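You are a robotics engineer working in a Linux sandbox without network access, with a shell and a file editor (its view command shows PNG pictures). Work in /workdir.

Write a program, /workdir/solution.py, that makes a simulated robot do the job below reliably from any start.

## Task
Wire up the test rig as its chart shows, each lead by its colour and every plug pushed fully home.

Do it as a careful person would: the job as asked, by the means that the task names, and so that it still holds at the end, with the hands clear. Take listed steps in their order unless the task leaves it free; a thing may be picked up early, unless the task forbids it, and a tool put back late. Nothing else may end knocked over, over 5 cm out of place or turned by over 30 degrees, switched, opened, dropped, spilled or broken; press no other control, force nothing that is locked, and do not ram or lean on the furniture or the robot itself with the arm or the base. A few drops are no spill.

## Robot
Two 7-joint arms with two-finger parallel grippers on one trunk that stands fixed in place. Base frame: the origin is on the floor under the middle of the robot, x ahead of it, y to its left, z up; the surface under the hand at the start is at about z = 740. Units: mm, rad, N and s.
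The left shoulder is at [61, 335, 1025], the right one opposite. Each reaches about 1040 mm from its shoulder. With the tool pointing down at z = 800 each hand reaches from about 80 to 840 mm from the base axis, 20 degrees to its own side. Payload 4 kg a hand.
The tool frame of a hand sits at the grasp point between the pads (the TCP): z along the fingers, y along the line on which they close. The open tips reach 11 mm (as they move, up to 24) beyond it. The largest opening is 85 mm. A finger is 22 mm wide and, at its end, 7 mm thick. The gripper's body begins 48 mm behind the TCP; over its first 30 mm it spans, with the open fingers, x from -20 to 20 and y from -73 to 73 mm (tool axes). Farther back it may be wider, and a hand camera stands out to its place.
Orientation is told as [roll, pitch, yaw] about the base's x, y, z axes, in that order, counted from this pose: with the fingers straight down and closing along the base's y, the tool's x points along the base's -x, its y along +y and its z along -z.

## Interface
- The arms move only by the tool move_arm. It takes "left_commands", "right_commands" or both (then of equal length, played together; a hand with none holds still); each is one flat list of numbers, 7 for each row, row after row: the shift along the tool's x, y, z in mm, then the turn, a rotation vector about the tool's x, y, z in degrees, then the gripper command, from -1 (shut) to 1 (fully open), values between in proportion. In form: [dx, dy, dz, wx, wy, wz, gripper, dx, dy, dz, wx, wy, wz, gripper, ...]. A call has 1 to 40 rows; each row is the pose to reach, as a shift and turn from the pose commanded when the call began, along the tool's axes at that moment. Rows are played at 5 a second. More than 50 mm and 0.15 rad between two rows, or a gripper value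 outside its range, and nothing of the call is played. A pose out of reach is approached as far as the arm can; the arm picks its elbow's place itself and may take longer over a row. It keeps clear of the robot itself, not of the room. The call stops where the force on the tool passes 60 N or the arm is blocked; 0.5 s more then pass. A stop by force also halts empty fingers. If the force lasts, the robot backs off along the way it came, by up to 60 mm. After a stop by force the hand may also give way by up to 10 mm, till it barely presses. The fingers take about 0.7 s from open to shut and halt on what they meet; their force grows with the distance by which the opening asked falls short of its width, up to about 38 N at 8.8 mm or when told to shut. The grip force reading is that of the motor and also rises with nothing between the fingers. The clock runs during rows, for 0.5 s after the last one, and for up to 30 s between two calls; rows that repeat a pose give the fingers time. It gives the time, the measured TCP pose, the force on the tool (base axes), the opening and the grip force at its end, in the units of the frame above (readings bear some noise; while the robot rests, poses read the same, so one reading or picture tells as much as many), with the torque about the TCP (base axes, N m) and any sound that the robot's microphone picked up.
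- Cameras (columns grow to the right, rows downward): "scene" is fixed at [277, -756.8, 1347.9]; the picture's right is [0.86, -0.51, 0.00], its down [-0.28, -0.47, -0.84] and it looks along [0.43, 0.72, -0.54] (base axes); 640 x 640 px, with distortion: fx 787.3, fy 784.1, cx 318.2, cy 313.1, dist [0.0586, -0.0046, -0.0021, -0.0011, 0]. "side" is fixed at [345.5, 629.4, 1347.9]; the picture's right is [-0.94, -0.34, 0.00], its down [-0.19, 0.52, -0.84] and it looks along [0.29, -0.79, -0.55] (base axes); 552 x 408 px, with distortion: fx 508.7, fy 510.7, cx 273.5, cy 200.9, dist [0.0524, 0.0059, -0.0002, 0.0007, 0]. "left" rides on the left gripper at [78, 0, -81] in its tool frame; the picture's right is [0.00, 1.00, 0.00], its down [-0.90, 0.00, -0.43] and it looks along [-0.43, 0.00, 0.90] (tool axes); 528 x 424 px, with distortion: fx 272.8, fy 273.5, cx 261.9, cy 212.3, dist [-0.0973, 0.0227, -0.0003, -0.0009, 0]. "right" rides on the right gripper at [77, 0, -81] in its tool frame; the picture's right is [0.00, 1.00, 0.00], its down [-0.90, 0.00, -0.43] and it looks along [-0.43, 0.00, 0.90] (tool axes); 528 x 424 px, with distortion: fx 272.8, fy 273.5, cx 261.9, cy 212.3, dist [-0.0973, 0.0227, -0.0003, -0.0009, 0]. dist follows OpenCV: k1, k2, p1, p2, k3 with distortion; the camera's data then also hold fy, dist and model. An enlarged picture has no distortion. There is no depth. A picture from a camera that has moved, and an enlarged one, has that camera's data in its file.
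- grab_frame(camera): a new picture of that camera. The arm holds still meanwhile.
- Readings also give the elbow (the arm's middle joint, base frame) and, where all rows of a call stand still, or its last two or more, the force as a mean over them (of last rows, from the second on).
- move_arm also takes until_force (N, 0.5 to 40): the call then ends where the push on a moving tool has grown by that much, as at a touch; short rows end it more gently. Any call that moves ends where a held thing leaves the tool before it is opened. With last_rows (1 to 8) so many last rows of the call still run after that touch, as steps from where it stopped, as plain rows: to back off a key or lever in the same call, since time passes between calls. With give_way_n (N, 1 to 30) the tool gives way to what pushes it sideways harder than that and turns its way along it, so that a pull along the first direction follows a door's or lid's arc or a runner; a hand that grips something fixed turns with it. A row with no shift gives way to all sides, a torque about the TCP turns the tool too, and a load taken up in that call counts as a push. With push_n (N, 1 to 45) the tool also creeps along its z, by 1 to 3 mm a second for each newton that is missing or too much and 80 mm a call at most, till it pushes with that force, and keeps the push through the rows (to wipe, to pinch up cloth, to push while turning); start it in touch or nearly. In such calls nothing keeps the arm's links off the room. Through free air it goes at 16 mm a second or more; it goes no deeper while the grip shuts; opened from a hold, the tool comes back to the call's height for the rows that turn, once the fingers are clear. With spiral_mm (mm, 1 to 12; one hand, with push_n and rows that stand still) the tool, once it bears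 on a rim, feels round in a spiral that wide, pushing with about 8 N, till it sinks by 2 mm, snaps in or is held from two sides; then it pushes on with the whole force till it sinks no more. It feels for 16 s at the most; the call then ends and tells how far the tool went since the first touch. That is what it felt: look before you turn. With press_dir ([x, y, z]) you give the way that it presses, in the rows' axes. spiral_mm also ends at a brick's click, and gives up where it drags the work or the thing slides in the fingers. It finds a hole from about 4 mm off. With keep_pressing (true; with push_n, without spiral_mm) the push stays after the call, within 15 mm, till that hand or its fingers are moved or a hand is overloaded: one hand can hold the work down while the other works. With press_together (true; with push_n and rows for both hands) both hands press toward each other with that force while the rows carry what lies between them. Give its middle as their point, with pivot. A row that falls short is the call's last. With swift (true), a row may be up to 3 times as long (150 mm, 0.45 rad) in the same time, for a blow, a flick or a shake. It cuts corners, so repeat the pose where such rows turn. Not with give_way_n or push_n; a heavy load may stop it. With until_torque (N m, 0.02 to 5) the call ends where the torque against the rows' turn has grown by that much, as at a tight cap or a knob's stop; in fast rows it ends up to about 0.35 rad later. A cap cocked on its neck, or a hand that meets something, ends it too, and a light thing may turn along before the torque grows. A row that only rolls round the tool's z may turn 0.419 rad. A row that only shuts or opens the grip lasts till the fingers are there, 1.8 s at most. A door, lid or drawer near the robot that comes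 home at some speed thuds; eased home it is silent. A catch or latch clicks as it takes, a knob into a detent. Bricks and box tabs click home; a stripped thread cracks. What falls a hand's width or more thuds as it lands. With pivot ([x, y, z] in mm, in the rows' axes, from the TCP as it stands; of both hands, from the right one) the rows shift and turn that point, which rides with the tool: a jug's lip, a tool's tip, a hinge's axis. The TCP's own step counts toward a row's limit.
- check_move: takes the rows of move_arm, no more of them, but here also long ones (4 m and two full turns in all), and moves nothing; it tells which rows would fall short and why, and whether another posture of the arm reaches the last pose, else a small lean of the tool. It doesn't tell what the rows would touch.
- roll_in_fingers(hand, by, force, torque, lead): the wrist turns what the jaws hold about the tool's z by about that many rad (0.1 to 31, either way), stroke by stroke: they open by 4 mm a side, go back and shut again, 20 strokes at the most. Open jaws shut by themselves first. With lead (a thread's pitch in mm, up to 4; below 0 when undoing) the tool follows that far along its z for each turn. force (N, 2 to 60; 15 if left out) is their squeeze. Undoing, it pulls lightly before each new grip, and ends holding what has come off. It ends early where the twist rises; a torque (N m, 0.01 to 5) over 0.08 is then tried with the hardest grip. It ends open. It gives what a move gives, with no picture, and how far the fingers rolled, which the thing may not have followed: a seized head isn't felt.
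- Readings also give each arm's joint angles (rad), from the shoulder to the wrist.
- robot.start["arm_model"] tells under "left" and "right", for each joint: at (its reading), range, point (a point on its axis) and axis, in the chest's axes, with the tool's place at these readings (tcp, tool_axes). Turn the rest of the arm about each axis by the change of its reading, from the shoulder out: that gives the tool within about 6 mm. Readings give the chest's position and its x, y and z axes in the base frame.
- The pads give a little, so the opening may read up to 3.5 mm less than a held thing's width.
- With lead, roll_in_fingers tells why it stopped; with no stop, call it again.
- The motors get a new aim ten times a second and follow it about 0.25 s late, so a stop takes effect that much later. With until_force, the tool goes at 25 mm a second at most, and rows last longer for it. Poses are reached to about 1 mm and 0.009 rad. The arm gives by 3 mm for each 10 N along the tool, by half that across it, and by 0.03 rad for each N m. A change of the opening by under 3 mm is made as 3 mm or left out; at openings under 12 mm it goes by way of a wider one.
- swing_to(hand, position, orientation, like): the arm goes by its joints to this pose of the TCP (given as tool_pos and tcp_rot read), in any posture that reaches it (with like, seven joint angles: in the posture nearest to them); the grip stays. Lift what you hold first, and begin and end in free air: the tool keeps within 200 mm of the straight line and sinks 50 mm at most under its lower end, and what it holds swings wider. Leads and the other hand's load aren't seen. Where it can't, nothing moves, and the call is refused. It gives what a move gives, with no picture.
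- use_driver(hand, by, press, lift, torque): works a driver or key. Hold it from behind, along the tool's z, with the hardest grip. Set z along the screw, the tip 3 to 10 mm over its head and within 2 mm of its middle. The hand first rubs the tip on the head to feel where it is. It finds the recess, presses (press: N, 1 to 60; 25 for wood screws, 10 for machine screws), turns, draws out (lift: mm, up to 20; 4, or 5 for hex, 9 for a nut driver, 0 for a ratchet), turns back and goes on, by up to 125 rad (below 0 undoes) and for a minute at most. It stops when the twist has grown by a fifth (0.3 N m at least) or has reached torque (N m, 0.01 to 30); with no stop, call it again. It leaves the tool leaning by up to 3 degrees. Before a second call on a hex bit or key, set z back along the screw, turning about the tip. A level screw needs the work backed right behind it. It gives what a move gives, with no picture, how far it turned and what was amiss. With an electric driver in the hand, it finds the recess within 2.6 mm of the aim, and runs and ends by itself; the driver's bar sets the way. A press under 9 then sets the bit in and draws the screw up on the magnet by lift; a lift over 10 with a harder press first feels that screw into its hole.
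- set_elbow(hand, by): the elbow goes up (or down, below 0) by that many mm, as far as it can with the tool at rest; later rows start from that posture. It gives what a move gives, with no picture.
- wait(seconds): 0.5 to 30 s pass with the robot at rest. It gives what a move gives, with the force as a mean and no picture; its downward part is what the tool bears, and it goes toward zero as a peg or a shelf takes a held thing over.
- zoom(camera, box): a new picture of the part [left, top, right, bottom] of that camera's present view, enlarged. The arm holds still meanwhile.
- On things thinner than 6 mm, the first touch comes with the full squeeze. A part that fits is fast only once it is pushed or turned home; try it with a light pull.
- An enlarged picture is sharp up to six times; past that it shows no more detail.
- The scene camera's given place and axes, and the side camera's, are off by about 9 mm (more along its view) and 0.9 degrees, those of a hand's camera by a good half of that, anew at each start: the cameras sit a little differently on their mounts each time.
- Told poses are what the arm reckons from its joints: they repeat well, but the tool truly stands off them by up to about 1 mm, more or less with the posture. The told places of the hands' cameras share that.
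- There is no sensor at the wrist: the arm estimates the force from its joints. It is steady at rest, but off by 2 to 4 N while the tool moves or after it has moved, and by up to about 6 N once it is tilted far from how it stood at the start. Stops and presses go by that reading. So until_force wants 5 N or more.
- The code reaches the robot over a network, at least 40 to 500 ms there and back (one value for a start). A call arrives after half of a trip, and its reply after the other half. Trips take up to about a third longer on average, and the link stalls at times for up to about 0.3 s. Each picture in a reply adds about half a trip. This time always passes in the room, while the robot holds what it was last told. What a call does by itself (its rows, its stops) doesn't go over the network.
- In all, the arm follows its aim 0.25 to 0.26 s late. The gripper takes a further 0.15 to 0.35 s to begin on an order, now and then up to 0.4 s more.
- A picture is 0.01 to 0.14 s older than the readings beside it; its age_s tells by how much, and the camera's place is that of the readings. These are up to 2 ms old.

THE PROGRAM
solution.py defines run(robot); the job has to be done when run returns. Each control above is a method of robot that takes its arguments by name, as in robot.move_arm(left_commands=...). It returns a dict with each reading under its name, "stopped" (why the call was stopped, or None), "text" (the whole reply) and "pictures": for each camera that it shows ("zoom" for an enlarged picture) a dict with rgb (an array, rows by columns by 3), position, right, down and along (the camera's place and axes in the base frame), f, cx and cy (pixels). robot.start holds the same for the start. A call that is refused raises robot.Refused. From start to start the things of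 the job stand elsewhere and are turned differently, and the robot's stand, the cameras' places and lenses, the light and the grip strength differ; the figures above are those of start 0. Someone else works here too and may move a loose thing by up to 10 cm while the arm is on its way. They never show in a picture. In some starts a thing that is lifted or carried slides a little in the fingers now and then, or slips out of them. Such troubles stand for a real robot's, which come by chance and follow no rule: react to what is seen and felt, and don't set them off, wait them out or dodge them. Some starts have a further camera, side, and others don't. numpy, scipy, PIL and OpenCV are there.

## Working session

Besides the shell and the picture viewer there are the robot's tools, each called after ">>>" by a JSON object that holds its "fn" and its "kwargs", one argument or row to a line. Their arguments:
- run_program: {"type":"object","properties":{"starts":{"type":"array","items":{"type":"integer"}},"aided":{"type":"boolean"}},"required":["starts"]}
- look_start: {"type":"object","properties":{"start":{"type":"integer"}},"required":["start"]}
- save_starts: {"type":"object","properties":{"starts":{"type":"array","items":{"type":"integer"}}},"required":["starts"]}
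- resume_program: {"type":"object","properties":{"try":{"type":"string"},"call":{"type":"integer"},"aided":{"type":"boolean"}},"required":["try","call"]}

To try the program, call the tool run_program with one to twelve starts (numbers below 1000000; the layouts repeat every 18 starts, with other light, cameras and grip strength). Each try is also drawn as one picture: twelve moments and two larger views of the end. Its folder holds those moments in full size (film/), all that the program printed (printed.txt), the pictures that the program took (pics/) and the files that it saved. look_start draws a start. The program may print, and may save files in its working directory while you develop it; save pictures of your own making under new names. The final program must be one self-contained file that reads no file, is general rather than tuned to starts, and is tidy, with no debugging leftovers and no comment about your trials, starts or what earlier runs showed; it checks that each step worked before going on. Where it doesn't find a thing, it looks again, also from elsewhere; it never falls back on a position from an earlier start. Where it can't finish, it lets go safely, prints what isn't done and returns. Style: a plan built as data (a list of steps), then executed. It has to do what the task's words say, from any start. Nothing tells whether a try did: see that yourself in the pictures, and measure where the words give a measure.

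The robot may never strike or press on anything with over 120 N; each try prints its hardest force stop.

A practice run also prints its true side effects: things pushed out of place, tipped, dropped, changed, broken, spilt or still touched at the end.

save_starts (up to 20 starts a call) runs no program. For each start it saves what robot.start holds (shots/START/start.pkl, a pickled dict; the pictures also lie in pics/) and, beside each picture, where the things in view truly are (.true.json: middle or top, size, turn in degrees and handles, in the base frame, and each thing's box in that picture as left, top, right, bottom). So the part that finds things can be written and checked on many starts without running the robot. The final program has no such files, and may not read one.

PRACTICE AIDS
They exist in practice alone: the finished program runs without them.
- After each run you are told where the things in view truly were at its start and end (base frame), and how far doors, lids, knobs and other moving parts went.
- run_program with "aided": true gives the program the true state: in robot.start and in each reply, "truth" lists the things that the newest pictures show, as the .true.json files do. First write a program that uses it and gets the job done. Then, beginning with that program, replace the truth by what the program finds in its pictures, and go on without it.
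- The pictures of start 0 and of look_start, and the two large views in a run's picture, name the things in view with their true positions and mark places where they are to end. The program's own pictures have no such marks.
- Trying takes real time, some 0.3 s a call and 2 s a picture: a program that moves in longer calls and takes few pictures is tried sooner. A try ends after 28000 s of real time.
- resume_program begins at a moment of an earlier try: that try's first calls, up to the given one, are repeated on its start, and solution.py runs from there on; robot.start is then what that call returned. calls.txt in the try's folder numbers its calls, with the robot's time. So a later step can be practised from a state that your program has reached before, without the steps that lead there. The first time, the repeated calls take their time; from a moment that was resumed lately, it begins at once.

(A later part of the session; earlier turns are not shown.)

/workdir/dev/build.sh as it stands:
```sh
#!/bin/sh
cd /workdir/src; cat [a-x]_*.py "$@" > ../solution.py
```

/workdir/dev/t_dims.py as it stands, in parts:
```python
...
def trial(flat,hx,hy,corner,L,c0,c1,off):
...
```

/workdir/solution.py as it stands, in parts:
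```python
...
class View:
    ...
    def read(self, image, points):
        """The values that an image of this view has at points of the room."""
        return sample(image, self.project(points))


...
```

```bash
cd /workdir; sh dev/build.sh; wc -l solution.py; awk 'length>122{print FILENAME": "FNR": "length}' solution.py; python3 - <<'EOF'
import ast,re,collections
src=open('solution.py').read(); t=ast.parse(src)
names=collections.Counter(re.findall(r'[A-Za-z_][A-Za-z_0-9]*',src))
defs=[n.name for n in ast.walk(t) if isinstance(n,(ast.FunctionDef,ast.ClassDef))]
for n in ast.walk(t):
    if isinstance(n,ast.Name) and isinstance(n.ctx,ast.Store): defs.append(n.id)
    if isinstance(n,ast.Attribute) and isinstance(n.ctx,ast.Store): defs.append(n.attr)
    if isinstance(n,(ast.Import,ast.ImportFrom)): defs+= [a.asname or a.name for a in n.names]
print('used once:',[d for d in set(defs) if names[d]<2])
for f in ast.walk(t):
    if isinstance(f,ast.FunctionDef):
        st={n.id for n in ast.walk(f) if isinstance(n,ast.Name) and isinstance(n.ctx,ast.Store)}|{a.arg for a in f.args.args}
        ld={n.id for n in ast.walk(f) if isinstance(n,ast.Name) and isinstance(n.ctx,ast.Load)}
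        if st-ld-{'_','self'}: print(f.name,st-ld)
print([l for l in src.splitlines() if re.search(r'open\(|pickle|truth|debug|trial[s ]|start \d',l)][:20])
EOF
cat src/b_rig.py src/c_chart.py src/d_lead.py
```

```text
1831 solution.py
used once: []
['    trials = (pose(spin(axis * angle) @ tool[:3, :3], tool[:3, 3]) for angle in np.radians(np.arange(0, 41, 2)))', '    return next((trial for trial in trials if stretch(hand, trial) >= least), tool)', '        feet, trials = feet.reshape(-1, 3), []', '            trials.append((scores.max(), angle, scores.argmax()))', '        _, yaw, best = max(trials)', '    trials = [(view.eye + ahead * factor, spin(np.radians(angle) * sight) @ guess[:3, 2], half)', '    scores = np.array([plug_scores(view, colour, kind, *trial) for trial in trials])', '        places, axis, _ = trials[trial]', '            trial = moved(x)']
# --------------------------------------------------------------------------
# Finding the rig
# --------------------------------------------------------------------------

RING_PITCH = 0.2  # mm for a pixel of a socket's plan view


def board_outline(views):
    """A rough pose of the rig from the wood that the views show together, or None."""
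    pitch = 2.0
    plane = grid(np.arange(300, 1000, pitch), np.arange(-480, 480, pitch), [TABLE_Z + RIG_HEIGHT + BOARD_Z])[:, :, 0]
    wood = np.max([view.read(view.likeness(WOOD), plane) for view in views], axis=0) > 0.5
    wood = cv2.morphologyEx(wood.astype(np.uint8), cv2.MORPH_OPEN, disc(2))
    count, labels = cv2.connectedComponents(cv2.morphologyEx(wood, cv2.MORPH_CLOSE, disc(5)))
    size = np.array([np.ptp(BOARD_X), np.ptp(BOARD_Y)])
    found = []
    for label in range(1, count):
        points = plane[labels == label][:, :2]
        if len(points) * pitch ** 2 < 0.2 * size.prod():
            continue
        middle, sides, angle = cv2.minAreaRect(points.astype(np.float32))
        if sides[0] > sides[1]:
            sides, angle = sides[::-1], angle + 90
        found.append((np.abs(sides - size).max(), middle, wrap(angle, 180)))
    if not found or min(found)[0] > 45:
        return None
    _, middle, yaw = min(found)
    board = pose(turn("z", yaw), [*middle, TABLE_Z + RIG_HEIGHT])
    return board @ pose(None, [-np.mean(BOARD_X), -np.mean(BOARD_Y), 0])


def find_board(views):
    """A rough pose of the rig, or None. Where the cameras disagree, it is midway between what each shows."""
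    for groups in ([views], [[view] for view in views]):
        rigs = [rig for rig in map(board_outline, groups) if rig is not None]
        if rigs:
            return between(rigs[0], rigs[-1], 0.5)
    return None


def fine_detail(plan):
    return np.clip(plan - cv2.GaussianBlur(plan, (0, 0), 1.0 / RING_PITCH), -0.15, 0.15)


def ring_template(slot, inside):
    x, y = np.moveaxis(grid(*[np.arange(-40, 41) * RING_PITCH] * 2), -1, 0)
    outside = np.maximum(np.abs(x) - 2.3, np.abs(y) - 5.0) if slot else np.hypot(x, y) - 3.4
    rim = np.exp(-0.5 * (outside / 0.4) ** 2)
    template = fine_detail(0.5 * (rim + inside * (1 - rim) * (outside < 0)).astype(np.float32))
    return template[22:-22, 8:-8] if slot else template[16:-16, 16:-16]


def ring_match(view, rig, name, shifts):
    """How well a socket's light rim fits at each shift of a grid. Seen from low down, its inside gleams."""
    templates = [ring_template(name in SLOTS, inside) for inside in (0.0, 0.7)]
    spans = [(np.arange(n + len(shifts) - 1) - (n + len(shifts) - 2) / 2) * RING_PITCH for n in templates[0].shape]
    plane = carry(rig, grid(*spans, [0])[:, :, 0] + SOCKETS[name])
    patch = fine_detail(np.log(view.read(view.hsv()[..., 2], plane) + 0.03))
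    return np.max([cv2.matchTemplate(patch, template, cv2.TM_CCOEFF_NORMED) for template in templates], axis=0)


def peak(scores):
    """The place of the greatest score, in fractions of a cell."""
    cell = np.array(np.unravel_index(scores.argmax(), scores.shape))
    weights = np.maximum(scores - 0.9 * scores.max(), 0)
    cells = grid(*[np.arange(n) for n in scores.shape])
    weights = weights * (np.linalg.norm(cells - cell, axis=-1) < 6)
    return (cells * weights[..., None]).sum((0, 1)) / weights.sum() if weights.any() else cell


def find_rings(view, rig, reach, names=SOCKETS, least=0.68):
    """The pixels of the sockets' middles, by name; they are sought within reach across the line of sight."""
    names = [name for name in names if view.holds(view.project(carry(rig, SOCKETS[name])), 12)]
    if not names:
        return {}
    sight = unit(carry(inverse(rig), view.eye) - np.mean([SOCKETS[name] for name in names], axis=0))
    half = round(min(reach / max(sight[2], 0.1), reach + 8) / RING_PITCH)
    shifts = grid(*[np.arange(-half, half + 1) * RING_PITCH] * 2, [0])[:, :, 0]
    allowed = np.linalg.norm(np.cross(shifts, sight), axis=-1) < reach
    matches = {name: np.maximum(ring_match(view, rig, name, shifts), 0) * allowed for name in names}
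    together = sum(cv2.dilate(match ** 2, disc(2.0 / RING_PITCH)) for match in matches.values())
    common = shifts[np.unravel_index(cv2.blur(together, (9, 9)).argmax(), together.shape)]
    near = np.linalg.norm(shifts - common, axis=-1) < 4.0
    return {name: view.project(carry(rig, SOCKETS[name] + np.r_[(peak(match * near) - half) * RING_PITCH, 0]))
            for name, match in matches.items() if (match * near).max() > least}


def adjust(views, sightings, rig, calibrate):
    """Fit the rig's pose, and if asked both cameras' seats, to the sockets seen.

    Returns the rig, the seats and each sighting's miss in mm.
    """
    def unpack(x):
        seats = {hand: pose(spin(x[6 * k + 3:6 * k + 6] / 100), x[6 * k:6 * k + 3]) for k, hand in enumerate(HANDS)}
        return rig @ pose(turn("z", x[15]), x[12:15]), seats if calibrate else {v.hand: v.camera.seat for v in views}

    def misses(x):
        moved, seats = unpack(x)
        parts = []
        for view, rings in zip(views, sightings):
            if rings:
                points = carry(moved, [SOCKETS[name] for name in rings])
                parts.append((view.project(points, seats[view.hand]) - list(rings.values())) / view.scale(points[0]))
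        return np.vstack(parts)

    spread = np.array([5, 5, 5, 0.8, 0.8, 0.8] * 2 + [50, 50, 5, 20])
    x = np.zeros(16)
    for tolerance in (3.0, 0.3):
        x = least_squares(lambda x: np.r_[misses(x).ravel() / tolerance, x / spread], x, loss="soft_l1").x
    return (*unpack(x), np.linalg.norm(misses(x), axis=1))


def fit_rig(views, rig, doubt, names, calibrate):
    """The rig's exact pose, from a rough one and these sockets. If asked, sets the cameras' seats on the way."""
    for reach in (doubt, 6.0, 3.0):
        sightings = [find_rings(view, rig, reach, names) for view in views]
        good = Counter(view.hand for view, rings in zip(views, sightings) if len(rings) >= min(len(names), 3))
        if (min if calibrate else max)(good[hand] for hand in HANDS) < 2:
            raise Trouble("the cameras see too few sockets")
        rig, seats, misses = adjust(views, sightings, rig, calibrate)
        for view in views:
            view.camera.seat = seats[view.hand]
    if np.median(misses) > 1.1 or len(misses) < 0.3 * len(names) * len(views):
        raise Trouble("the sockets seen do not fit the rig")
    return rig


# --------------------------------------------------------------------------
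# Reading the chart
# --------------------------------------------------------------------------

# Places on the chart's face: to the left from its middle, and up from its foot.
CHART_DOTS = {
    "motor A": (-131, 210), "motor B": (-131, 178), "motor C": (-131, 146),
    "controller A": (-29, 210), "controller B": (-29, 178), "controller C": (-29, 146),
    "controller RX": (34, 153), "receiver CH2": (111, 139), "receiver CH1": (145, 139),
    "servo IN": (162, 224),
}
CHART_KEYS = [(180, 66), (181, 45), (181, 24), (-14, 66), (-14, 45)]
CHART_CORNERS = [(-210, 0), (210, 0), (210, 300), (-210, 300)]
CHART_SLOPE = np.radians(62)


def on_chart(places):
    """Places of the face in the chart's frame, which lies mid-way along its foot."""
    left, up = np.moveaxis(np.array(places, float), -1, 0)
    return np.stack([up * np.cos(CHART_SLOPE), left, up * np.sin(CHART_SLOPE)], -1)


def ink(view):
    """Small coloured marks, without the broad coloured areas."""
    colourful = np.minimum(view.hsv()[..., 1], 0.6) * ramp(view.hsv()[..., 2], 0.3, 0.1)
    size = view.focal[0] / 400
    return cv2.GaussianBlur(cv2.morphologyEx(colourful, cv2.MORPH_TOPHAT, disc(14 * size)), (0, 0), 2 * size)


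def find_chart(views, rig):
    marks = on_chart(list(CHART_DOTS.values()) + CHART_KEYS)
    inks = [ink(view) for view in views]
    middle, yaw = carry(rig, [180, 20, -RIG_HEIGHT]), heading(rig[:3, 0])
    for reach, step, swing, notch in ((240, 5, 30, 2), (10, 1, 3, 0.5)):
        feet = middle + grid(np.arange(-reach / 2, reach / 2 + 1, step), np.arange(-reach, reach + 1, step), [0])
        feet, trials = feet.reshape(-1, 3), []
        for angle in yaw + np.arange(-swing, swing + notch, notch):
            points = feet[:, None] + marks @ turn("z", angle).T
            scores = np.sqrt(sum(view.read(image, points) for view, image in zip(views, inks))).sum(1)
            trials.append((scores.max(), angle, scores.argmax()))
        _, yaw, best = max(trials)
        middle = feet[best]
    return pose(turn("z", yaw), middle)


def read_chart(views, chart):
    """The two sockets of each colour, by the colours of the chart's dots."""
    wiring = {colour: [] for colour in COLOURS}
    patch = grid(*[np.arange(-4, 5)] * 2).reshape(-1, 2)
    for name, place in CHART_DOTS.items():
        points = carry(chart, on_chart(patch + place))
        votes = {colour: sum(view.read(view.likeness((hue, 1.3 * spread, 0.25)), points).mean() for view in views)
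                 for colour, (hue, spread, _) in COLOURS.items()}
        if max(votes.values()) < 0.25:
            raise Trouble("the chart's dot for %s can't be made out" % name)
        wiring[max(votes, key=votes.get)].append(name)
    if any(len(ends) != 2 or (ends[0] in SLOTS) != (ends[1] in SLOTS) for ends in wiring.values()):
        raise Trouble("the chart's colours do not pair up")
    return wiring


# --------------------------------------------------------------------------
# Finding a lead that lies on the table
# --------------------------------------------------------------------------

LEAD_LENGTH = 268.0  # of its coloured part
CORD_Z = TABLE_Z + 2.0


def box(xs, ys, zs):
    return grid(xs, ys, zs).reshape(-1, 3)


HOUSINGS = {
    "motor": box((-58, 52), (-120, -59), (BOARD_Z, 31)),
    "controller": box((-42, 42), (-14, 68), (BOARD_Z, 7)),
    "receiver": box((-66, -22), (104, 169), (BOARD_Z, -15)),
    "servo": box((22, 54), (110, 182), (BOARD_Z, 22)),
}


def on_board(rig, points):
    x, y, _ = carry(inverse(rig), points).T
    return (BOARD_X[0] < x) & (x < BOARD_X[1]) & (BOARD_Y[0] < y) & (y < BOARD_Y[1])


def blank(image, view, points):
    """Clear an image where a convex thing stands in the view."""
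    if ((points - view.eye) @ view.frame[:3, 2]).min() > 20:
        cv2.fillConvexPoly(image, cv2.convexHull(np.clip(view.project(points), -9999, 9999).astype(np.int32)), 0)


def cord_likeness(view, colour):
    """Likeness to a colour that also takes in cords which blur has made pale."""
    if ("cord", colour) not in view.cache:
        if "against" not in view.cache:
            ground = cv2.medianBlur(view.rgb, 2 * int(view.focal[0] / 22) + 1).astype(np.float32) + 1
            smooth = cv2.GaussianBlur(view.rgb.astype(np.float32), (0, 0), 0.8) + 1
            tint = cv2.cvtColor(ground / view.camera.white, cv2.COLOR_RGB2HSV)
            pale = (tint[..., 1] < 0.25) & (tint[..., 2] > 0.35)
            view.cache["against"] = cv2.split(cv2.cvtColor(smooth / ground, cv2.COLOR_RGB2HSV)), pale
        (h, s, v), pale = view.cache["against"]
        hue, spread, least = COLOURS[colour]
        faint = (np.abs(wrap(h - hue)) < 1.4 * spread) * ramp(s, 0.5 * least, 0.07) * (v > 0.4) * pale
        view.cache["cord", colour] = np.maximum(faint, view.likeness(COLOURS[colour])).astype(np.float32)
    return view.cache["cord", colour].copy()


def longest_path(mask, strength):
    """The cells along the middle of a thin shape, from end to end."""
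    cells = np.argwhere(mask)
    pairs = cKDTree(cells).query_pairs(1.5, output_type="ndarray")
    steps = np.linalg.norm(cells[pairs[:, 0]] - cells[pairs[:, 1]], axis=1)
    toll = 1 / (0.15 + strength[mask][pairs].mean(1)) ** 2
    plain, weighted = (coo_matrix((costs, pairs.T), (len(cells),) * 2).tocsr() for costs in (steps, steps * toll))
    first = dijkstra(plain, False, 0).argmax()
    path = [dijkstra(plain, False, first).argmax()]
    before = dijkstra(weighted, False, first, return_predecessors=True)[1]
    while path[-1] != first:
        path.append(before[path[-1]])
    return cells[path]


def opened(shape, seen):
    """The shape of a lead; where its plugs touch or its ends cross, the loop is cut between them."""
    holes = np.argwhere(binary_fill_holes(shape) & ~shape)
    plugs = np.argwhere(cv2.morphologyEx(seen * shape, cv2.MORPH_OPEN, disc(3)))
    if not len(holes) or not len(plugs):
        return shape
    start = holes[np.linalg.norm(holes - plugs.mean(0), axis=1).argmin()]
    end = start + 150 * unit(plugs.mean(0) - holes.mean(0) + 1e-6)
    parts = cv2.line(shape.astype(np.uint8), start[::-1].tolist(), end[::-1].astype(int).tolist(), 0, 2)
    _, labels, stats, _ = cv2.connectedComponentsWithStats(parts)
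    return labels == 1 + stats[1:, cv2.CC_STAT_AREA].argmax()


def evenly(line):
    """A line with a point at every millimetre."""
    run = np.r_[0, np.cumsum(np.linalg.norm(np.diff(line, axis=0), axis=1))]
    return np.stack([np.interp(np.arange(0, run[-1] + 1e-6), run, column) for column in line.T], 1)


def blurred_cord(view, colour, near):
    return cv2.GaussianBlur(cord_likeness(view, colour), (0, 0), 1.2 * view.scale(near))


def cord_shift(view, colour, points):
    """The small shift that lays points of a cord onto it in a new view, or None if there is none."""
    image = blurred_cord(view, colour, points[0])
    points = points[view.holds(view.project(points), 20)]
    shifts = box(np.arange(-8, 8.1, 0.5), np.arange(-8, 8.1, 0.5), [0])
    scores = view.read(image, shifts[:, None] + points).sum(1) / max(len(points), 30)
    best = (scores - 0.004 * np.linalg.norm(shifts, axis=1)).argmax()
    return shifts[best] if scores[best] > 0.45 else None


def true_line(line, eye, views, colour):
    """A line that was traced on the table's plane, each point raised along its ray to where other views show it."""
    heights, rays = np.arange(0.0, 90.0, 1.5), eye - line
    points = line[:, None] + rays[:, None] * (heights / rays[:, 2:])[..., None]
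    costs = 0.004 * heights - sum(view.read(blurred_cord(view, colour, line[0]), points) for view in views)
    climbs, totals = 0.25 * np.abs(heights[:, None] - heights) ** 1.5, [costs[0]]
    for cost in costs[1:]:
        totals.append(cost + (totals[-1] + climbs).min(1))
    levels = [totals[-1].argmin()]
    for total in totals[-2::-1]:
        levels.append((total + climbs[levels[-1]]).argmin())
    return evenly(gaussian_filter1d(points[np.arange(len(line)), levels[::-1]], 3, 0, mode="nearest"))


class TableMap:
    """The leads' colours as seen from above, a cell for each millimetre."""

    def __init__(self, views, rig, chart, middle, reach):
        self.views, self.rig, self.chart = views, rig, chart
        spans = [np.arange(-half, half) + centre for centre, half in zip(middle, reach)]
        self.plane = grid(*spans, [CORD_Z])[:, :, 0]
        self.pixels = [view.project(self.plane) for view in views]

    def colour(self, colour):
        layers = []
        for view, pixels in zip(self.views, self.pixels):
            image = cord_likeness(view, colour)
            blank(image, view, carry(self.chart, on_chart(CHART_CORNERS)))
            if colour in ("blue", "purple"):
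                blank(image, view, carry(self.rig, HOUSINGS["receiver"]))
            if colour == "blue":
                blank(image, view, carry(self.rig, HOUSINGS["motor"]))
            layers.append(sample(image, pixels))
        return np.max(layers, axis=0)

    def hints(self, colour):
        """Places where plugs and cord of this colour gather, the likeliest first."""
        strength = self.colour(colour)
        strength = np.maximum(strength - cv2.dilate(cv2.morphologyEx(strength, cv2.MORPH_OPEN, disc(9)), disc(5)), 0)
        strength = cv2.morphologyEx(strength, cv2.MORPH_OPEN, disc(1)) ** 2
        mass, places = cv2.blur(strength, (120, 120)) * 120 ** 2, []
        while mass.max() > 60 and len(places) < 3:
            cell = np.unravel_index(mass.argmax(), mass.shape)
            near = np.linalg.norm(self.plane - self.plane[cell], axis=-1)
            weights = strength * (near < 90)
            places.append((self.plane * weights[..., None]).sum((0, 1)) / weights.sum())
            mass[near < 150] = 0
        return places

    def trace(self, colour):
        """The line of the thin shape of this colour that is most like a lead, or None."""
        strength = self.colour(colour)
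        seen = (strength > 0.5).astype(np.uint8)
        _, labels, stats, _ = cv2.connectedComponentsWithStats(seen)
        seen = seen * (stats[labels, cv2.CC_STAT_AREA] >= 14).astype(np.uint8)
        _, labels, stats, _ = cv2.connectedComponentsWithStats(cv2.dilate(seen, disc(6)))
        strength, lines = cv2.GaussianBlur(strength, (0, 0), 2.0), []
        for label in 1 + np.argsort(-stats[1:, cv2.CC_STAT_AREA])[:6]:
            shape = opened(labels == label, seen)
            line = evenly(gaussian_filter1d(self.plane[tuple(longest_path(shape, strength).T)], 3, 0, mode="nearest"))
            if len(line) > 50 and 1.0 < seen[shape].sum() / len(line) < 11.0:
                lines.append(line[6:-6])
        return min(lines, key=lambda line: abs(len(line) - LEAD_LENGTH), default=None)

    def clear_spot(self, wanted):
        """The place near a wanted one that has the most bare table around it."""
        bare = np.max([sample(ramp(-view.hsv()[..., 1], -0.25, 0.05) * ramp(view.hsv()[..., 2], 0.45, 0.1), pixels)
                       for view, pixels in zip(self.views, self.pixels)], axis=0) > 0.5
        bare &= np.max([self.colour(colour) for colour in COLOURS], axis=0) < 0.5
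        room = np.minimum(cv2.distanceTransform(bare.astype(np.uint8), cv2.DIST_L2, 3), 90)
        worth = room - 0.35 * np.linalg.norm((self.plane - wanted) * [2, 1, 0], axis=-1)
        return self.plane[np.unravel_index(worth.argmax(), worth.shape)]

    def points(self, colour):
        seen = (self.colour(colour) > 0.5).astype(np.uint8)
        return self.plane[cv2.morphologyEx(seen, cv2.MORPH_OPEN, np.ones((2, 2))) > 0][::3]
```

```bash
cd /workdir; sed -i -E 's/\btrials\b/choices/g; s/\btrial\b/choice/g' src/[a-h]_*.py; sh dev/build.sh; awk 'length>122{print FNR": "length}' solution.py; grep -n "choice" solution.py | cut -c1-150; python3 -c "import solution"; cp solution.py dev/final_038.py; md5sum solution.py
```

```text
204:    choices = (pose(spin(axis * angle) @ tool[:3, :3], tool[:3, 3]) for angle in np.radians(np.arange(0, 41, 2)))
205:    return next((choice for choice in choices if stretch(hand, choice) >= least), tool)
620:        feet, choices = feet.reshape(-1, 3), []
624:            choices.append((scores.max(), angle, scores.argmax()))
625:        _, yaw, best = max(choices)
895:    choices = [(view.eye + ahead * factor, spin(np.radians(angle) * sight) @ guess[:3, 2], half)
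898:    scores = np.array([plug_scores(view, colour, kind, *choice) for choice in choices])
901:        choice, best = np.unravel_index(scores.argmax(), scores.shape)
902:        places, axis, _ = choices[choice]
966:        def misses(choice):
967:            return [((view.project(carry(choice, points)) - edges) * normals).sum(1) / view.scale(plug[:3, 3])
971:            choice = moved(x)
972:            off = np.concatenate(misses(choice))
974:            return np.r_[off / 0.25, x / 12, prior(choice) if prior else []]
1562:            choices = watch_poses(other, socket[:3, 3], self.room(), hover)
1563:            watch = next((tool for tool in choices[2 * self.retry:] + choices if arms.reaches(other, tool)), None)
a0b33608f23e711543a01d977df58bf5  solution.py
```

>>> {"fn": "run_program", "kwargs": {
  "starts": [2001,2002,2003,2004,2005,2006,2007,2008,2009,2010,2011,2012]
}}

```text
start 2001: the program ran to its end; ended at 513 s after 427 calls; force stops 0; side effects: none; picture: runs/038_start2001/film.png
truly, at the start (base frame, mm): blue lead middle [786.0, -311.0, 743.0]; blue plug middle [809.0, -236.0, 745.0], turned -33.0 degrees; blue plug middle [844.0, -259.0, 745.0], turned -33.0 degrees; yellow lead middle [690.0, -301.0, 743.0]; yellow plug middle [662.0, -228.0, 745.0], turned 5.0 degrees; yellow plug middle [704.0, -224.0, 745.0], turned 5.0 degrees; orange lead middle [567.0, -316.0, 743.0]; orange plug middle [542.0, -241.0, 745.0], turned 3.0 degrees; orange plug middle [584.0, -239.0, 745.0], turned 3.0 degrees; green lead middle [688.0, 296.0, 742.0]; green plug middle [694.0, 222.0, 743.0], turned 22.0 degrees; green plug middle [733.0, 237.0, 743.0], turned 22.0 degrees; purple lead middle [564.0, 303.0, 742.0]; purple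 plug middle [548.0, 231.0, 743.0], turned 4.0 degrees; purple plug middle [590.0, 234.0, 743.0], turned 4.0 degrees
truly, at the end (base frame, mm): blue lead middle [694.0, -81.0, 880.0]; blue plug middle [693.0, -134.0, 823.0], turned 16.0 degrees; blue plug middle [693.0, -45.0, 793.0], turned 58.0 degrees; yellow lead middle [666.0, -81.0, 880.0]; yellow plug middle [665.0, -134.0, 824.0], turned 6.0 degrees; yellow plug middle [665.0, -45.0, 794.0], turned 57.0 degrees; orange lead middle [637.0, -81.0, 880.0]; orange plug middle [637.0, -134.0, 824.0], turned 10.0 degrees; orange plug middle [637.0, -45.0, 794.0], turned 59.0 degrees; green lead middle [678.0, 90.0, 850.0]; green plug middle [705.0, 122.0, 808.0], turned -90.0 degrees; green plug middle [630.0, 106.0, 778.0], turned -89.0 degrees; purple lead middle [662.0, 57.0, 844.0]; purple plug middle [630.0, 76.0, 778.0], turned -91.0 degrees; purple plug middle [643.0, 9.0, 794.0], turned -90.0 degrees; motor heatsink middle [560.0, 500.0, 749.0], turned -90.0 degrees
blue: motor A to controller A
yellow: motor B to controller B
orange: motor C to controller C
purple: controller RX to receiver CH2
green: receiver CH1 to servo IN
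done: all leads are plugged in as the chart shows

start 2002: the program ran to its end; ended at 474 s after 436 calls; force stops 0; side effects: none; picture: runs/038_start2002/film.png
truly, at the start (base frame, mm): blue lead middle [796.0, -353.0, 743.0]; blue plug middle [760.0, -284.0, 745.0], turned 11.0 degrees; blue plug middle [802.0, -275.0, 745.0], turned 12.0 degrees; yellow lead middle [662.0, -299.0, 743.0]; yellow plug middle [643.0, -224.0, 745.0], turned -1.0 degrees; yellow plug middle [685.0, -224.0, 745.0], turned -1.0 degrees; orange lead middle [481.0, -280.0, 743.0]; orange plug middle [511.0, -207.0, 745.0], turned -38.0 degrees; orange plug middle [544.0, -233.0, 745.0], turned -38.0 degrees; green lead middle [713.0, 288.0, 742.0]; green plug middle [696.0, 216.0, 743.0], turned 3.0 degrees; green plug middle [738.0, 218.0, 743.0], turned 3.0 degrees; purple lead middle [523.0, 283.0, 742.0]; purple plug middle [521.0, 209.0, 743.0], turned 15.0 degrees; purple plug middle [562.0, 220.0, 743.0], turned 15.0 degrees
truly, at the end (base frame, mm): blue lead middle [694.0, -81.0, 880.0]; blue plug middle [693.0, -134.0, 824.0], turned 18.0 degrees; blue plug middle [693.0, -45.0, 794.0], turned 60.0 degrees; yellow lead middle [665.0, -81.0, 880.0]; yellow plug middle [665.0, -134.0, 824.0], turned 18.0 degrees; yellow plug middle [665.0, -45.0, 794.0], turned 57.0 degrees; orange lead middle [639.0, -81.0, 880.0]; orange plug middle [637.0, -134.0, 824.0], turned 2.0 degrees; orange plug middle [637.0, -45.0, 793.0], turned 52.0 degrees; green lead middle [678.0, 89.0, 849.0]; green plug middle [705.0, 122.0, 808.0], turned -90.0 degrees; green plug middle [630.0, 106.0, 778.0], turned -90.0 degrees; purple lead middle [663.0,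 56.0, 844.0]; purple plug middle [630.0, 76.0, 778.0], turned -90.0 degrees; purple plug middle [643.0, 9.0, 794.0], turned -90.0 degrees; motor heatsink middle [560.0, 500.0, 749.0], turned -90.0 degrees
blue: motor A to controller A
yellow: motor B to controller B
orange: motor C to controller C
purple: controller RX to receiver CH2
green: receiver CH1 to servo IN
done: all leads are plugged in as the chart shows

start 2003: the program ran to its end; ended at 493 s after 435 calls; force stops 0; side effects: none; picture: runs/038_start2003/film.png
truly, at the start (base frame, mm): blue lead middle [850.0, -382.0, 743.0]; blue plug middle [794.0, -328.0, 745.0], turned 31.0 degrees; blue plug middle [830.0, -306.0, 745.0], turned 31.0 degrees; yellow lead middle [506.0, -247.0, 743.0]; yellow plug middle [531.0, -173.0, 745.0], turned -34.0 degrees; yellow plug middle [566.0, -196.0, 745.0], turned -33.0 degrees; orange lead middle [439.0, -256.0, 743.0]; orange plug middle [435.0, -178.0, 745.0], turned -13.0 degrees; orange plug middle [476.0, -187.0, 745.0], turned -13.0 degrees; green lead middle [655.0, 231.0, 743.0]; green plug middle [674.0, 166.0, 743.0], turned 37.0 degrees; green plug middle [704.0, 172.0, 743.0], turned 28.0 degrees; purple lead middle [613.0, 205.0, 743.0]; purple plug middle [591.0, 135.0, 743.0], turned -1.0 degrees; purple plug middle [630.0, 133.0, 744.0], turned -4.0 degrees
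truly, at the end (base frame, mm): blue lead middle [696.0, -131.0, 880.0]; blue plug middle [693.0, -184.0, 823.0], turned 25.0 degrees; blue plug middle [693.0, -95.0, 794.0], turned 67.0 degrees; yellow lead middle [667.0, -132.0, 880.0]; yellow plug middle [665.0, -184.0, 823.0], turned 17.0 degrees; yellow plug middle [665.0, -95.0, 794.0], turned 57.0 degrees; orange lead middle [640.0, -132.0, 880.0]; orange plug middle [637.0, -184.0, 823.0], turned 3.0 degrees; orange plug middle [637.0, -95.0, 794.0], turned 53.0 degrees; green lead middle [676.0, 42.0, 853.0]; green plug middle [705.0, 72.0, 808.0], turned -90.0 degrees; green plug middle [630.0, 56.0, 778.0], turned -89.0 degrees; purple lead middle [660.0, 7.0, 846.0]; purple plug middle [630.0, 26.0, 778.0], turned -88.0 degrees; purple plug middle [643.0, -41.0, 794.0], turned -90.0 degrees; motor heatsink middle [560.0, 450.0, 749.0], turned -90.0 degrees
blue: motor A to controller A
yellow: motor B to controller B
orange: motor C to controller C
purple: controller RX to receiver CH2
green: receiver CH1 to servo IN
done: all leads are plugged in as the chart shows

start 2004: the program ran to its end; ended at 506 s after 469 calls; force stops 0; side effects: none; picture: runs/038_start2004/film.png
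truly, at the start (base frame, mm): blue lead middle [769.0, -263.0, 743.0]; blue plug middle [757.0, -186.0, 745.0], turned -6.0 degrees; blue plug middle [799.0, -191.0, 745.0], turned -6.0 degrees; yellow lead middle [628.0, -254.0, 743.0]; yellow plug middle [640.0, -177.0, 745.0], turned -24.0 degrees; yellow plug middle [679.0, -194.0, 745.0], turned -24.0 degrees; orange lead middle [564.0, -244.0, 743.0]; orange plug middle [560.0, -165.0, 745.0], turned -12.0 degrees; orange plug middle [601.0, -174.0, 745.0], turned -12.0 degrees; green lead middle [695.0, 313.0, 742.0]; green plug middle [691.0, 239.0, 743.0], turned 13.0 degrees; green plug middle [732.0, 249.0, 743.0], turned 13.0 degrees; purple lead middle [527.0, 262.0, 742.0]; purple plug middle [514.0, 189.0, 743.0], turned 6.0 degrees; purple plug middle [556.0, 193.0, 743.0], turned 6.0 degrees; motor heatsink middle [560.0, 550.0, 749.0], turned -90.0 degrees
truly, at the end (base frame, mm): blue lead middle [694.0, -31.0, 880.0]; blue plug middle [693.0, -84.0, 824.0], turned 17.0 degrees; blue plug middle [693.0, 5.0, 794.0], turned 59.0 degrees; yellow lead middle [665.0, -31.0, 880.0]; yellow plug middle [665.0, -84.0, 823.0], turned 6.0 degrees; yellow plug middle [665.0, 5.0, 793.0], turned 59.0 degrees; orange lead middle [638.0, -31.0, 880.0]; orange plug middle [637.0, -84.0, 824.0], turned 9.0 degrees; orange plug middle [637.0, 5.0, 794.0], turned 57.0 degrees; green lead middle [675.0, 139.0, 850.0]; green plug middle [705.0, 172.0, 808.0], turned -90.0 degrees; green plug middle [630.0, 156.0, 778.0], turned -89.0 degrees; purple lead middle [661.0, 107.0, 845.0]; purple plug middle [630.0, 126.0, 778.0], turned -90.0 degrees; purple plug middle [643.0, 59.0, 794.0], turned -90.0 degrees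; motor heatsink middle [560.0, 550.0, 749.0], turned -90.0 degrees
blue: motor A to controller A
yellow: motor B to controller B
orange: motor C to controller C
purple: controller RX to receiver CH2
green: receiver CH1 to servo IN
done: all leads are plugged in as the chart shows

start 2005: the program ran to its end; ended at 1654 s after 1467 calls; force stops 0; side effects: rig orange lead is still touched; picture: runs/038_start2005/film.png
truly, at the start (base frame, mm): blue lead middle [752.0, -362.0, 743.0]; blue plug middle [753.0, -284.0, 745.0], turned -16.0 degrees; blue plug middle [793.0, -295.0, 745.0], turned -16.0 degrees; yellow lead middle [492.0, -306.0, 743.0]; yellow plug middle [471.0, -231.0, 745.0], turned 0.0 degrees; yellow plug middle [513.0, -231.0, 745.0], turned 1.0 degrees; orange lead middle [492.0, -378.0, 745.0]; orange plug middle [452.0, -310.0, 745.0], turned 16.0 degrees; orange plug middle [494.0, -300.0, 745.0], turned 13.0 degrees; green lead middle [639.0, 254.0, 742.0]; green plug middle [635.0, 180.0, 743.0], turned 14.0 degrees; green plug middle [675.0, 190.0, 743.0], turned 14.0 degrees; purple lead middle [410.0, 143.0, 742.0]; purple plug middle [429.0, 71.0, 743.0], turned 31.0 degrees; purple plug middle [465.0, 93.0, 743.0], turned 31.0 degrees
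truly, at the end (base frame, mm): blue lead middle [645.0, -131.0, 880.0]; blue plug middle [643.0, -184.0, 823.0], turned 17.0 degrees; blue plug middle [643.0, -95.0, 793.0], turned 57.0 degrees; yellow lead middle [619.0, -132.0, 880.0]; yellow plug middle [615.0, -184.0, 824.0], turned 11.0 degrees; yellow plug middle [615.0, -95.0, 794.0], turned 53.0 degrees; orange lead middle [500.0, -276.0, 1057.0]; orange plug middle [478.0, -267.0, 991.0], turned -76.0 degrees; orange plug middle [496.0, -301.0, 990.0], turned -76.0 degrees; green lead middle [614.0, 62.0, 800.0]; green plug middle [655.0, 72.0, 808.0], turned 91.0 degrees; green plug middle [580.0, 56.0, 778.0], turned 91.0 degrees; purple lead middle [608.0, -22.0, 796.0]; purple plug middle [580.0, 26.0, 778.0], turned 91.0 degrees; purple plug middle [593.0, -41.0, 794.0], turned 89.0 degrees; motor heatsink middle [510.0, 450.0, 749.0], turned -90.0 degrees
blue: motor A to controller A
yellow: motor B to controller B
orange: motor C to controller C
purple: controller RX to receiver CH2
green: receiver CH1 to servo IN
setback: the orange lead is in the way of the yellow one
setback: the orange lead is not in sight
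setback: the orange plug hangs where it can't be taken
setback: no orange plug hangs in sight
setback: the orange plug hangs where it can't be taken
setback: the orange lead is not in sight
setback: the orange lead is not in sight
setback: the orange lead is not in sight
setback: the orange lead is not in sight
setback: the orange lead is not in sight
setback: the orange lead is not in sight
setback: the orange lead is not in sight
setback: the orange lead is not in sight
setback: the hands would touch
setback: the hands would touch
setback: the hands would touch
setback: the purple lead is no longer where it was
setback: the purple plug sits badly in the right hand
setback: the purple plug does not come to rest
setback: the purple plug does not come to rest
setback: the purple plug sits badly in the right hand
setback: the purple plug does not come to rest
setback: the green plug does not come to rest
setback: the hands would touch
setback: the green plug hangs where it can't be taken
setback: stopped in row 17 (left hand): the held thing left the tool; the commanded pose is now the measured one
setback: the green lead is not in sight
setback: the hands would touch
setback: the hands would touch
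setback: the green plug does not go into receiver CH1
not done: orange lead at controller C, orange lead at motor C

start 2006: the program ran to its end; ended at 511 s after 415 calls; force stops 0; side effects: none; picture: runs/038_start2006/film.png
truly, at the start (base frame, mm): blue lead middle [773.0, -252.0, 743.0]; blue plug middle [776.0, -174.0, 745.0], turned -17.0 degrees; blue plug middle [816.0, -187.0, 745.0], turned -17.0 degrees; yellow lead middle [585.0, -266.0, 743.0]; yellow plug middle [567.0, -190.0, 745.0], turned -2.0 degrees; yellow plug middle [609.0, -192.0, 745.0], turned -2.0 degrees; orange lead middle [432.0, -184.0, 743.0]; orange plug middle [430.0, -106.0, 745.0], turned -14.0 degrees; orange plug middle [471.0, -116.0, 745.0], turned -14.0 degrees; green lead middle [653.0, 335.0, 742.0]; green plug middle [632.0, 264.0, 743.0], turned 0.0 degrees; green plug middle [674.0, 265.0, 743.0], turned 0.0 degrees; purple lead middle [464.0, 287.0, 742.0]; purple plug middle [429.0, 222.0, 743.0], turned -12.0 degrees; purple plug middle [470.0, 213.0, 743.0], turned -12.0 degrees
truly, at the end (base frame, mm): blue lead middle [644.0, -31.0, 880.0]; blue plug middle [643.0, -84.0, 824.0], turned 17.0 degrees; blue plug middle [643.0, 5.0, 793.0], turned 59.0 degrees; yellow lead middle [617.0, -31.0, 880.0]; yellow plug middle [615.0, -84.0, 824.0], turned 20.0 degrees; yellow plug middle [615.0, 5.0, 794.0], turned 62.0 degrees; orange lead middle [588.0, -31.0, 880.0]; orange plug middle [587.0, -84.0, 824.0], turned 3.0 degrees; orange plug middle [587.0, 5.0, 794.0], turned 53.0 degrees; green lead middle [627.0, 140.0, 850.0]; green plug middle [655.0, 172.0, 808.0], turned -90.0 degrees; green plug middle [580.0, 156.0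, 778.0], turned -89.0 degrees; purple lead middle [612.0, 107.0, 844.0]; purple plug middle [580.0, 126.0, 778.0], turned -89.0 degrees; purple plug middle [593.0, 59.0, 794.0], turned -90.0 degrees; motor heatsink middle [510.0, 550.0, 749.0], turned -90.0 degrees
blue: motor A to controller A
yellow: motor B to controller B
orange: motor C to controller C
purple: controller RX to receiver CH2
green: receiver CH1 to servo IN
done: all leads are plugged in as the chart shows

start 2007: the program ran to its end; ended at 471 s after 444 calls; force stops 0; side effects: none; picture: runs/038_start2007/film.png
truly, at the start (base frame, mm): blue lead middle [718.0, -366.0, 743.0]; blue plug middle [726.0, -288.0, 745.0], turned -21.0 degrees; blue plug middle [765.0, -303.0, 745.0], turned -21.0 degrees; yellow lead middle [630.0, -346.0, 743.0]; yellow plug middle [629.0, -268.0, 745.0], turned -15.0 degrees; yellow plug middle [670.0, -279.0, 745.0], turned -15.0 degrees; orange lead middle [502.0, -293.0, 743.0]; orange plug middle [497.0, -214.0, 745.0], turned -12.0 degrees; orange plug middle [539.0, -223.0, 745.0], turned -12.0 degrees; green lead middle [737.0, 298.0, 742.0]; green plug middle [735.0, 224.0, 743.0], turned 15.0 degrees; green plug middle [775.0, 234.0, 743.0], turned 15.0 degrees; purple lead middle [513.0, 203.0, 742.0]; purple plug middle [530.0, 131.0, 743.0], turned 29.0 degrees; purple plug middle [567.0, 151.0, 743.0], turned 29.0 degrees
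truly, at the end (base frame, mm): blue lead middle [695.0, -82.0, 880.0]; blue plug middle [693.0, -134.0, 824.0], turned 17.0 degrees; blue plug middle [693.0, -45.0, 794.0], turned 59.0 degrees; yellow lead middle [667.0, -82.0, 880.0]; yellow plug middle [665.0, -134.0, 823.0], turned 18.0 degrees; yellow plug middle [665.0, -45.0, 794.0], turned 56.0 degrees; orange lead middle [640.0, -81.0, 880.0]; orange plug middle [637.0, -134.0, 824.0], turned 3.0 degrees; orange plug middle [637.0, -45.0, 793.0], turned 52.0 degrees; green lead middle [679.0, 89.0, 849.0]; green plug middle [705.0, 122.0, 808.0], turned -91.0 degrees; green plug middle [630.0, 106.0, 778.0], turned -89.0 degrees; purple lead middle [668.0, 58.0, 839.0]; purple plug middle [630.0, 77.0, 778.0], turned -90.0 degrees; purple plug middle [643.0, 9.0, 794.0], turned -91.0 degrees; motor heatsink middle [560.0, 500.0, 749.0], turned -90.0 degrees
blue: motor A to controller A
yellow: motor B to controller B
orange: motor C to controller C
purple: controller RX to receiver CH2
green: receiver CH1 to servo IN
done: all leads are plugged in as the chart shows

start 2008: the program ran to its end; ended at 590 s after 467 calls; force stops 0; side effects: none; picture: runs/038_start2008/film.png
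truly, at the start (base frame, mm): blue lead middle [771.0, -268.0, 743.0]; blue plug middle [793.0, -193.0, 745.0], turned -32.0 degrees; blue plug middle [829.0, -215.0, 745.0], turned -32.0 degrees; yellow lead middle [627.0, -291.0, 743.0]; yellow plug middle [657.0, -218.0, 745.0], turned -38.0 degrees; yellow plug middle [690.0, -244.0, 745.0], turned -38.0 degrees; orange lead middle [529.0, -167.0, 743.0]; orange plug middle [471.0, -115.0, 745.0], turned 32.0 degrees; orange plug middle [506.0, -92.0, 745.0], turned 32.0 degrees; green lead middle [659.0, 289.0, 742.0]; green plug middle [687.0, 221.0, 743.0], turned 39.0 degrees; green plug middle [719.0, 247.0, 743.0], turned 39.0 degrees; purple lead middle [524.0, 201.0, 742.0]; purple plug middle [527.0, 127.0, 743.0], turned 18.0 degrees; purple plug middle [566.0, 140.0, 743.0], turned 18.0 degrees; motor heatsink middle [560.0, 550.0, 749.0], turned -90.0 degrees
truly, at the end (base frame, mm): blue lead middle [694.0, -32.0, 880.0]; blue plug middle [693.0, -84.0, 824.0], turned 19.0 degrees; blue plug middle [693.0, 5.0, 794.0], turned 60.0 degrees; yellow lead middle [666.0, -31.0, 880.0]; yellow plug middle [665.0, -84.0, 823.0], turned 16.0 degrees; yellow plug middle [665.0, 5.0, 793.0], turned 56.0 degrees; orange lead middle [640.0, -32.0, 880.0]; orange plug middle [637.0, -84.0, 823.0], turned 15.0 degrees; orange plug middle [637.0, 5.0, 793.0], turned 56.0 degrees; green lead middle [679.0, 138.0, 847.0]; green plug middle [705.0, 172.0, 808.0], turned -90.0 degrees; green plug middle [630.0, 156.0, 778.0], turned -90.0 degrees; purple lead middle [663.0, 112.0, 841.0]; purple plug middle [630.0, 126.0, 778.0], turned -91.0 degrees; purple plug middle [643.0, 59.0, 794.0], turned -89.0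 degrees; motor heatsink middle [560.0, 550.0, 749.0], turned -90.0 degrees
blue: motor A to controller A
yellow: motor B to controller B
orange: motor C to controller C
purple: controller RX to receiver CH2
green: receiver CH1 to servo IN
setback: the left hand fell short of its aim
setback: the right hand fell short of its aim
setback: stopped in row 4 (left hand): the held thing left the tool; the commanded pose is now the measured one
done: all leads are plugged in as the chart shows

start 2009: the program ran to its end; ended at 488 s after 445 calls; force stops 0; side effects: none; picture: runs/038_start2009/film.png
truly, at the start (base frame, mm): blue lead middle [857.0, -343.0, 743.0]; blue plug middle [800.0, -290.0, 745.0], turned 32.0 degrees; blue plug middle [835.0, -268.0, 745.0], turned 32.0 degrees; yellow lead middle [734.0, -408.0, 743.0]; yellow plug middle [704.0, -336.0, 745.0], turned 7.0 degrees; yellow plug middle [745.0, -331.0, 745.0], turned 8.0 degrees; orange lead middle [512.0, -333.0, 743.0]; orange plug middle [483.0, -260.0, 745.0], turned 6.0 degrees; orange plug middle [524.0, -256.0, 745.0], turned 6.0 degrees; green lead middle [749.0, 248.0, 742.0]; green plug middle [743.0, 174.0, 743.0], turned 12.0 degrees; green plug middle [784.0, 183.0, 743.0], turned 12.0 degrees; purple lead middle [596.0, 192.0, 742.0]; purple plug middle [622.0, 123.0, 743.0], turned 36.0 degrees; purple plug middle [655.0, 147.0, 743.0], turned 36.0 degrees
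truly, at the end (base frame, mm): blue lead middle [743.0, -131.0, 880.0]; blue plug middle [743.0, -184.0, 824.0], turned 10.0 degrees; blue plug middle [743.0, -95.0, 794.0], turned 58.0 degrees; yellow lead middle [716.0, -131.0, 880.0]; yellow plug middle [715.0, -184.0, 824.0], turned 8.0 degrees; yellow plug middle [715.0, -95.0, 794.0], turned 58.0 degrees; orange lead middle [689.0, -131.0, 880.0]; orange plug middle [687.0, -184.0, 824.0], turned 9.0 degrees; orange plug middle [687.0, -95.0, 794.0], turned 55.0 degrees; green lead middle [728.0, 39.0, 849.0]; green plug middle [755.0, 72.0, 808.0], turned -91.0 degrees; green plug middle [680.0, 56.0, 778.0], turned -90.0 degrees; purple lead middle [713.0, 7.0, 844.0]; purple plug middle [680.0, 26.0, 778.0], turned -90.0 degrees; purple plug middle [693.0, -41.0, 794.0], turned -89.0 degrees; motor heatsink middle [610.0, 450.0, 749.0], turned -90.0 degrees
blue: motor A to controller A
yellow: motor B to controller B
orange: motor C to controller C
purple: controller RX to receiver CH2
green: receiver CH1 to servo IN
done: all leads are plugged in as the chart shows

start 2010: the program ran to its end; ended at 582 s after 421 calls; force stops 0; side effects: none; picture: runs/038_start2010/film.png
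truly, at the start (base frame, mm): blue lead middle [721.0, -309.0, 743.0]; blue plug middle [679.0, -243.0, 745.0], turned 18.0 degrees; blue plug middle [719.0, -230.0, 745.0], turned 18.0 degrees; yellow lead middle [503.0, -171.0, 743.0]; yellow plug middle [477.0, -97.0, 745.0], turned 4.0 degrees; yellow plug middle [519.0, -94.0, 745.0], turned 4.0 degrees; orange lead middle [502.0, -306.0, 743.0]; orange plug middle [505.0, -229.0, 748.0], turned -18.0 degrees; orange plug middle [547.0, -241.0, 745.0], turned -20.0 degrees; green lead middle [780.0, 302.0, 742.0]; green plug middle [756.0, 232.0, 743.0], turned -2.0 degrees; green plug middle [798.0, 231.0, 743.0], turned -2.0 degrees; purple lead middle [512.0, 300.0, 742.0]; purple plug middle [499.0, 228.0, 743.0], turned 6.0 degrees; purple plug middle [541.0, 232.0, 743.0], turned 6.0 degrees
truly, at the end (base frame, mm): blue lead middle [645.0, -31.0, 880.0]; blue plug middle [643.0, -84.0, 824.0], turned 18.0 degrees; blue plug middle [643.0, 5.0, 793.0], turned 56.0 degrees; yellow lead middle [615.0, -31.0, 880.0]; yellow plug middle [615.0, -84.0, 824.0], turned 3.0 degrees; yellow plug middle [615.0, 5.0, 793.0], turned 55.0 degrees; orange lead middle [589.0, -32.0, 880.0]; orange plug middle [587.0, -84.0, 824.0], turned 9.0 degrees; orange plug middle [587.0, 5.0, 794.0], turned 56.0 degrees; green lead middle [628.0, 140.0, 850.0]; green plug middle [655.0, 172.0, 808.0], turned -90.0 degrees; green plug middle [580.0, 156.0, 778.0], turned -90.0 degrees; purple lead middle [613.0, 106.0, 844.0]; purple plug middle [580.0, 126.0, 779.0], turned -91.0 degrees; purple plug middle [593.0, 59.0, 794.0], turned -90.0 degrees; car wheel middle [690.0, 521.0, 774.0], turned -90.0 degrees
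blue: motor A to controller A
yellow: motor B to controller B
orange: motor C to controller C
purple: controller RX to receiver CH2
green: receiver CH1 to servo IN
done: all leads are plugged in as the chart shows

start 2011: the program ran to its end; ended at 499 s after 440 calls; force stops 0; side effects: none; picture: runs/038_start2011/film.png
truly, at the start (base frame, mm): blue lead middle [804.0, -363.0, 743.0]; blue plug middle [779.0, -289.0, 745.0], turned 3.0 degrees; blue plug middle [821.0, -287.0, 745.0], turned 4.0 degrees; yellow lead middle [717.0, -407.0, 743.0]; yellow plug middle [698.0, -331.0, 745.0], turned -2.0 degrees; yellow plug middle [740.0, -333.0, 745.0], turned -1.0 degrees; orange lead middle [623.0, -260.0, 755.0]; orange plug middle [575.0, -204.0, 746.0], turned 29.0 degrees; orange plug middle [611.0, -183.0, 746.0], turned 29.0 degrees; green lead middle [797.0, 219.0, 742.0]; green plug middle [743.0, 167.0, 743.0], turned -29.0 degrees; green plug middle [780.0, 146.0, 743.0], turned -29.0 degrees; purple lead middle [575.0, 140.0, 742.0]; purple plug middle [583.0, 66.0, 743.0], turned 22.0 degrees; purple plug middle [620.0, 82.0, 743.0], turned 21.0 degrees
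truly, at the end (base frame, mm): blue lead middle [746.0, -132.0, 880.0]; blue plug middle [743.0, -184.0, 824.0], turned 18.0 degrees; blue plug middle [743.0, -95.0, 794.0], turned 58.0 degrees; yellow lead middle [714.0, -131.0, 880.0]; yellow plug middle [715.0, -184.0, 824.0], turned 9.0 degrees; yellow plug middle [715.0, -95.0, 794.0], turned 61.0 degrees; orange lead middle [670.0, -130.0, 877.0]; orange plug middle [687.0, -183.0, 824.0], turned 9.0 degrees; orange plug middle [687.0, -95.0, 793.0], turned 54.0 degrees; green lead middle [724.0, 40.0, 852.0]; green plug middle [755.0, 72.0, 808.0], turned -89.0 degrees; green plug middle [680.0, 56.0, 778.0], turned -89.0 degrees; purple lead middle [711.0, 7.0, 846.0]; purple plug middle [680.0, 27.0, 778.0], turned -89.0 degrees; purple plug middle [693.0, -41.0, 794.0], turned -90.0 degrees; motor heatsink middle [610.0, 450.0, 749.0], turned -90.0 degrees
blue: motor A to controller A
yellow: motor B to controller B
orange: motor C to controller C
purple: controller RX to receiver CH2
green: receiver CH1 to servo IN
done: all leads are plugged in as the chart shows

start 2012: the program ran to its end; ended at 531 s after 462 calls; force stops 0; side effects: none; picture: runs/038_start2012/film.png
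truly, at the start (base frame, mm): blue lead middle [743.0, -455.0, 743.0]; blue plug middle [713.0, -383.0, 745.0], turned 7.0 degrees; blue plug middle [755.0, -378.0, 745.0], turned 7.0 degrees; yellow lead middle [617.0, -448.0, 743.0]; yellow plug middle [614.0, -370.0, 745.0], turned -14.0 degrees; yellow plug middle [655.0, -380.0, 745.0], turned -14.0 degrees; orange lead middle [440.0, -334.0, 743.0]; orange plug middle [396.0, -269.0, 745.0], turned 18.0 degrees; orange plug middle [436.0, -255.0, 745.0], turned 18.0 degrees; green lead middle [735.0, 127.0, 742.0]; green plug middle [679.0, 79.0, 743.0], turned -32.0 degrees; green plug middle [715.0, 56.0, 743.0], turned -32.0 degrees; purple lead middle [445.0, 74.0, 742.0]; purple plug middle [461.0, 1.0, 743.0], turned 28.0 degrees; purple plug middle [498.0, 21.0, 743.0], turned 28.0 degrees; wiring chart middle [874.0, -109.0, 873.0], turned -89.0 degrees
truly, at the end (base frame, mm): blue lead middle [645.0, -182.0, 880.0]; blue plug middle [643.0, -234.0, 823.0], turned 17.0 degrees; blue plug middle [643.0, -145.0, 793.0], turned 52.0 degrees; yellow lead middle [616.0, -181.0, 880.0]; yellow plug middle [615.0, -234.0, 824.0], turned 21.0 degrees; yellow plug middle [615.0, -145.0, 793.0], turned 64.0 degrees; orange lead middle [589.0, -181.0, 880.0]; orange plug middle [587.0, -234.0, 824.0], turned 2.0 degrees; orange plug middle [587.0, -145.0, 793.0], turned 53.0 degrees; green lead middle [630.0, -12.0, 847.0]; green plug middle [655.0, 22.0, 808.0], turned -90.0 degrees; green plug middle [580.0, 6.0, 778.0], turned -89.0 degrees; purple lead middle [581.0, -60.0, 855.0]; purple plug middle [593.0, -91.0, 794.0], turned 90.0 degrees; purple plug middle [580.0, -24.0, 778.0], turned 90.0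 degrees; motor heatsink middle [510.0, 400.0, 749.0], turned -90.0 degrees
blue: motor A to controller A
yellow: motor B to controller B
orange: motor C to controller C
purple: controller RX to receiver CH2
green: receiver CH1 to servo IN
setback: stopped in row 7 (left hand): the held thing left the tool; the commanded pose is now the measured one
done: all leads are plugged in as the chart shows
```

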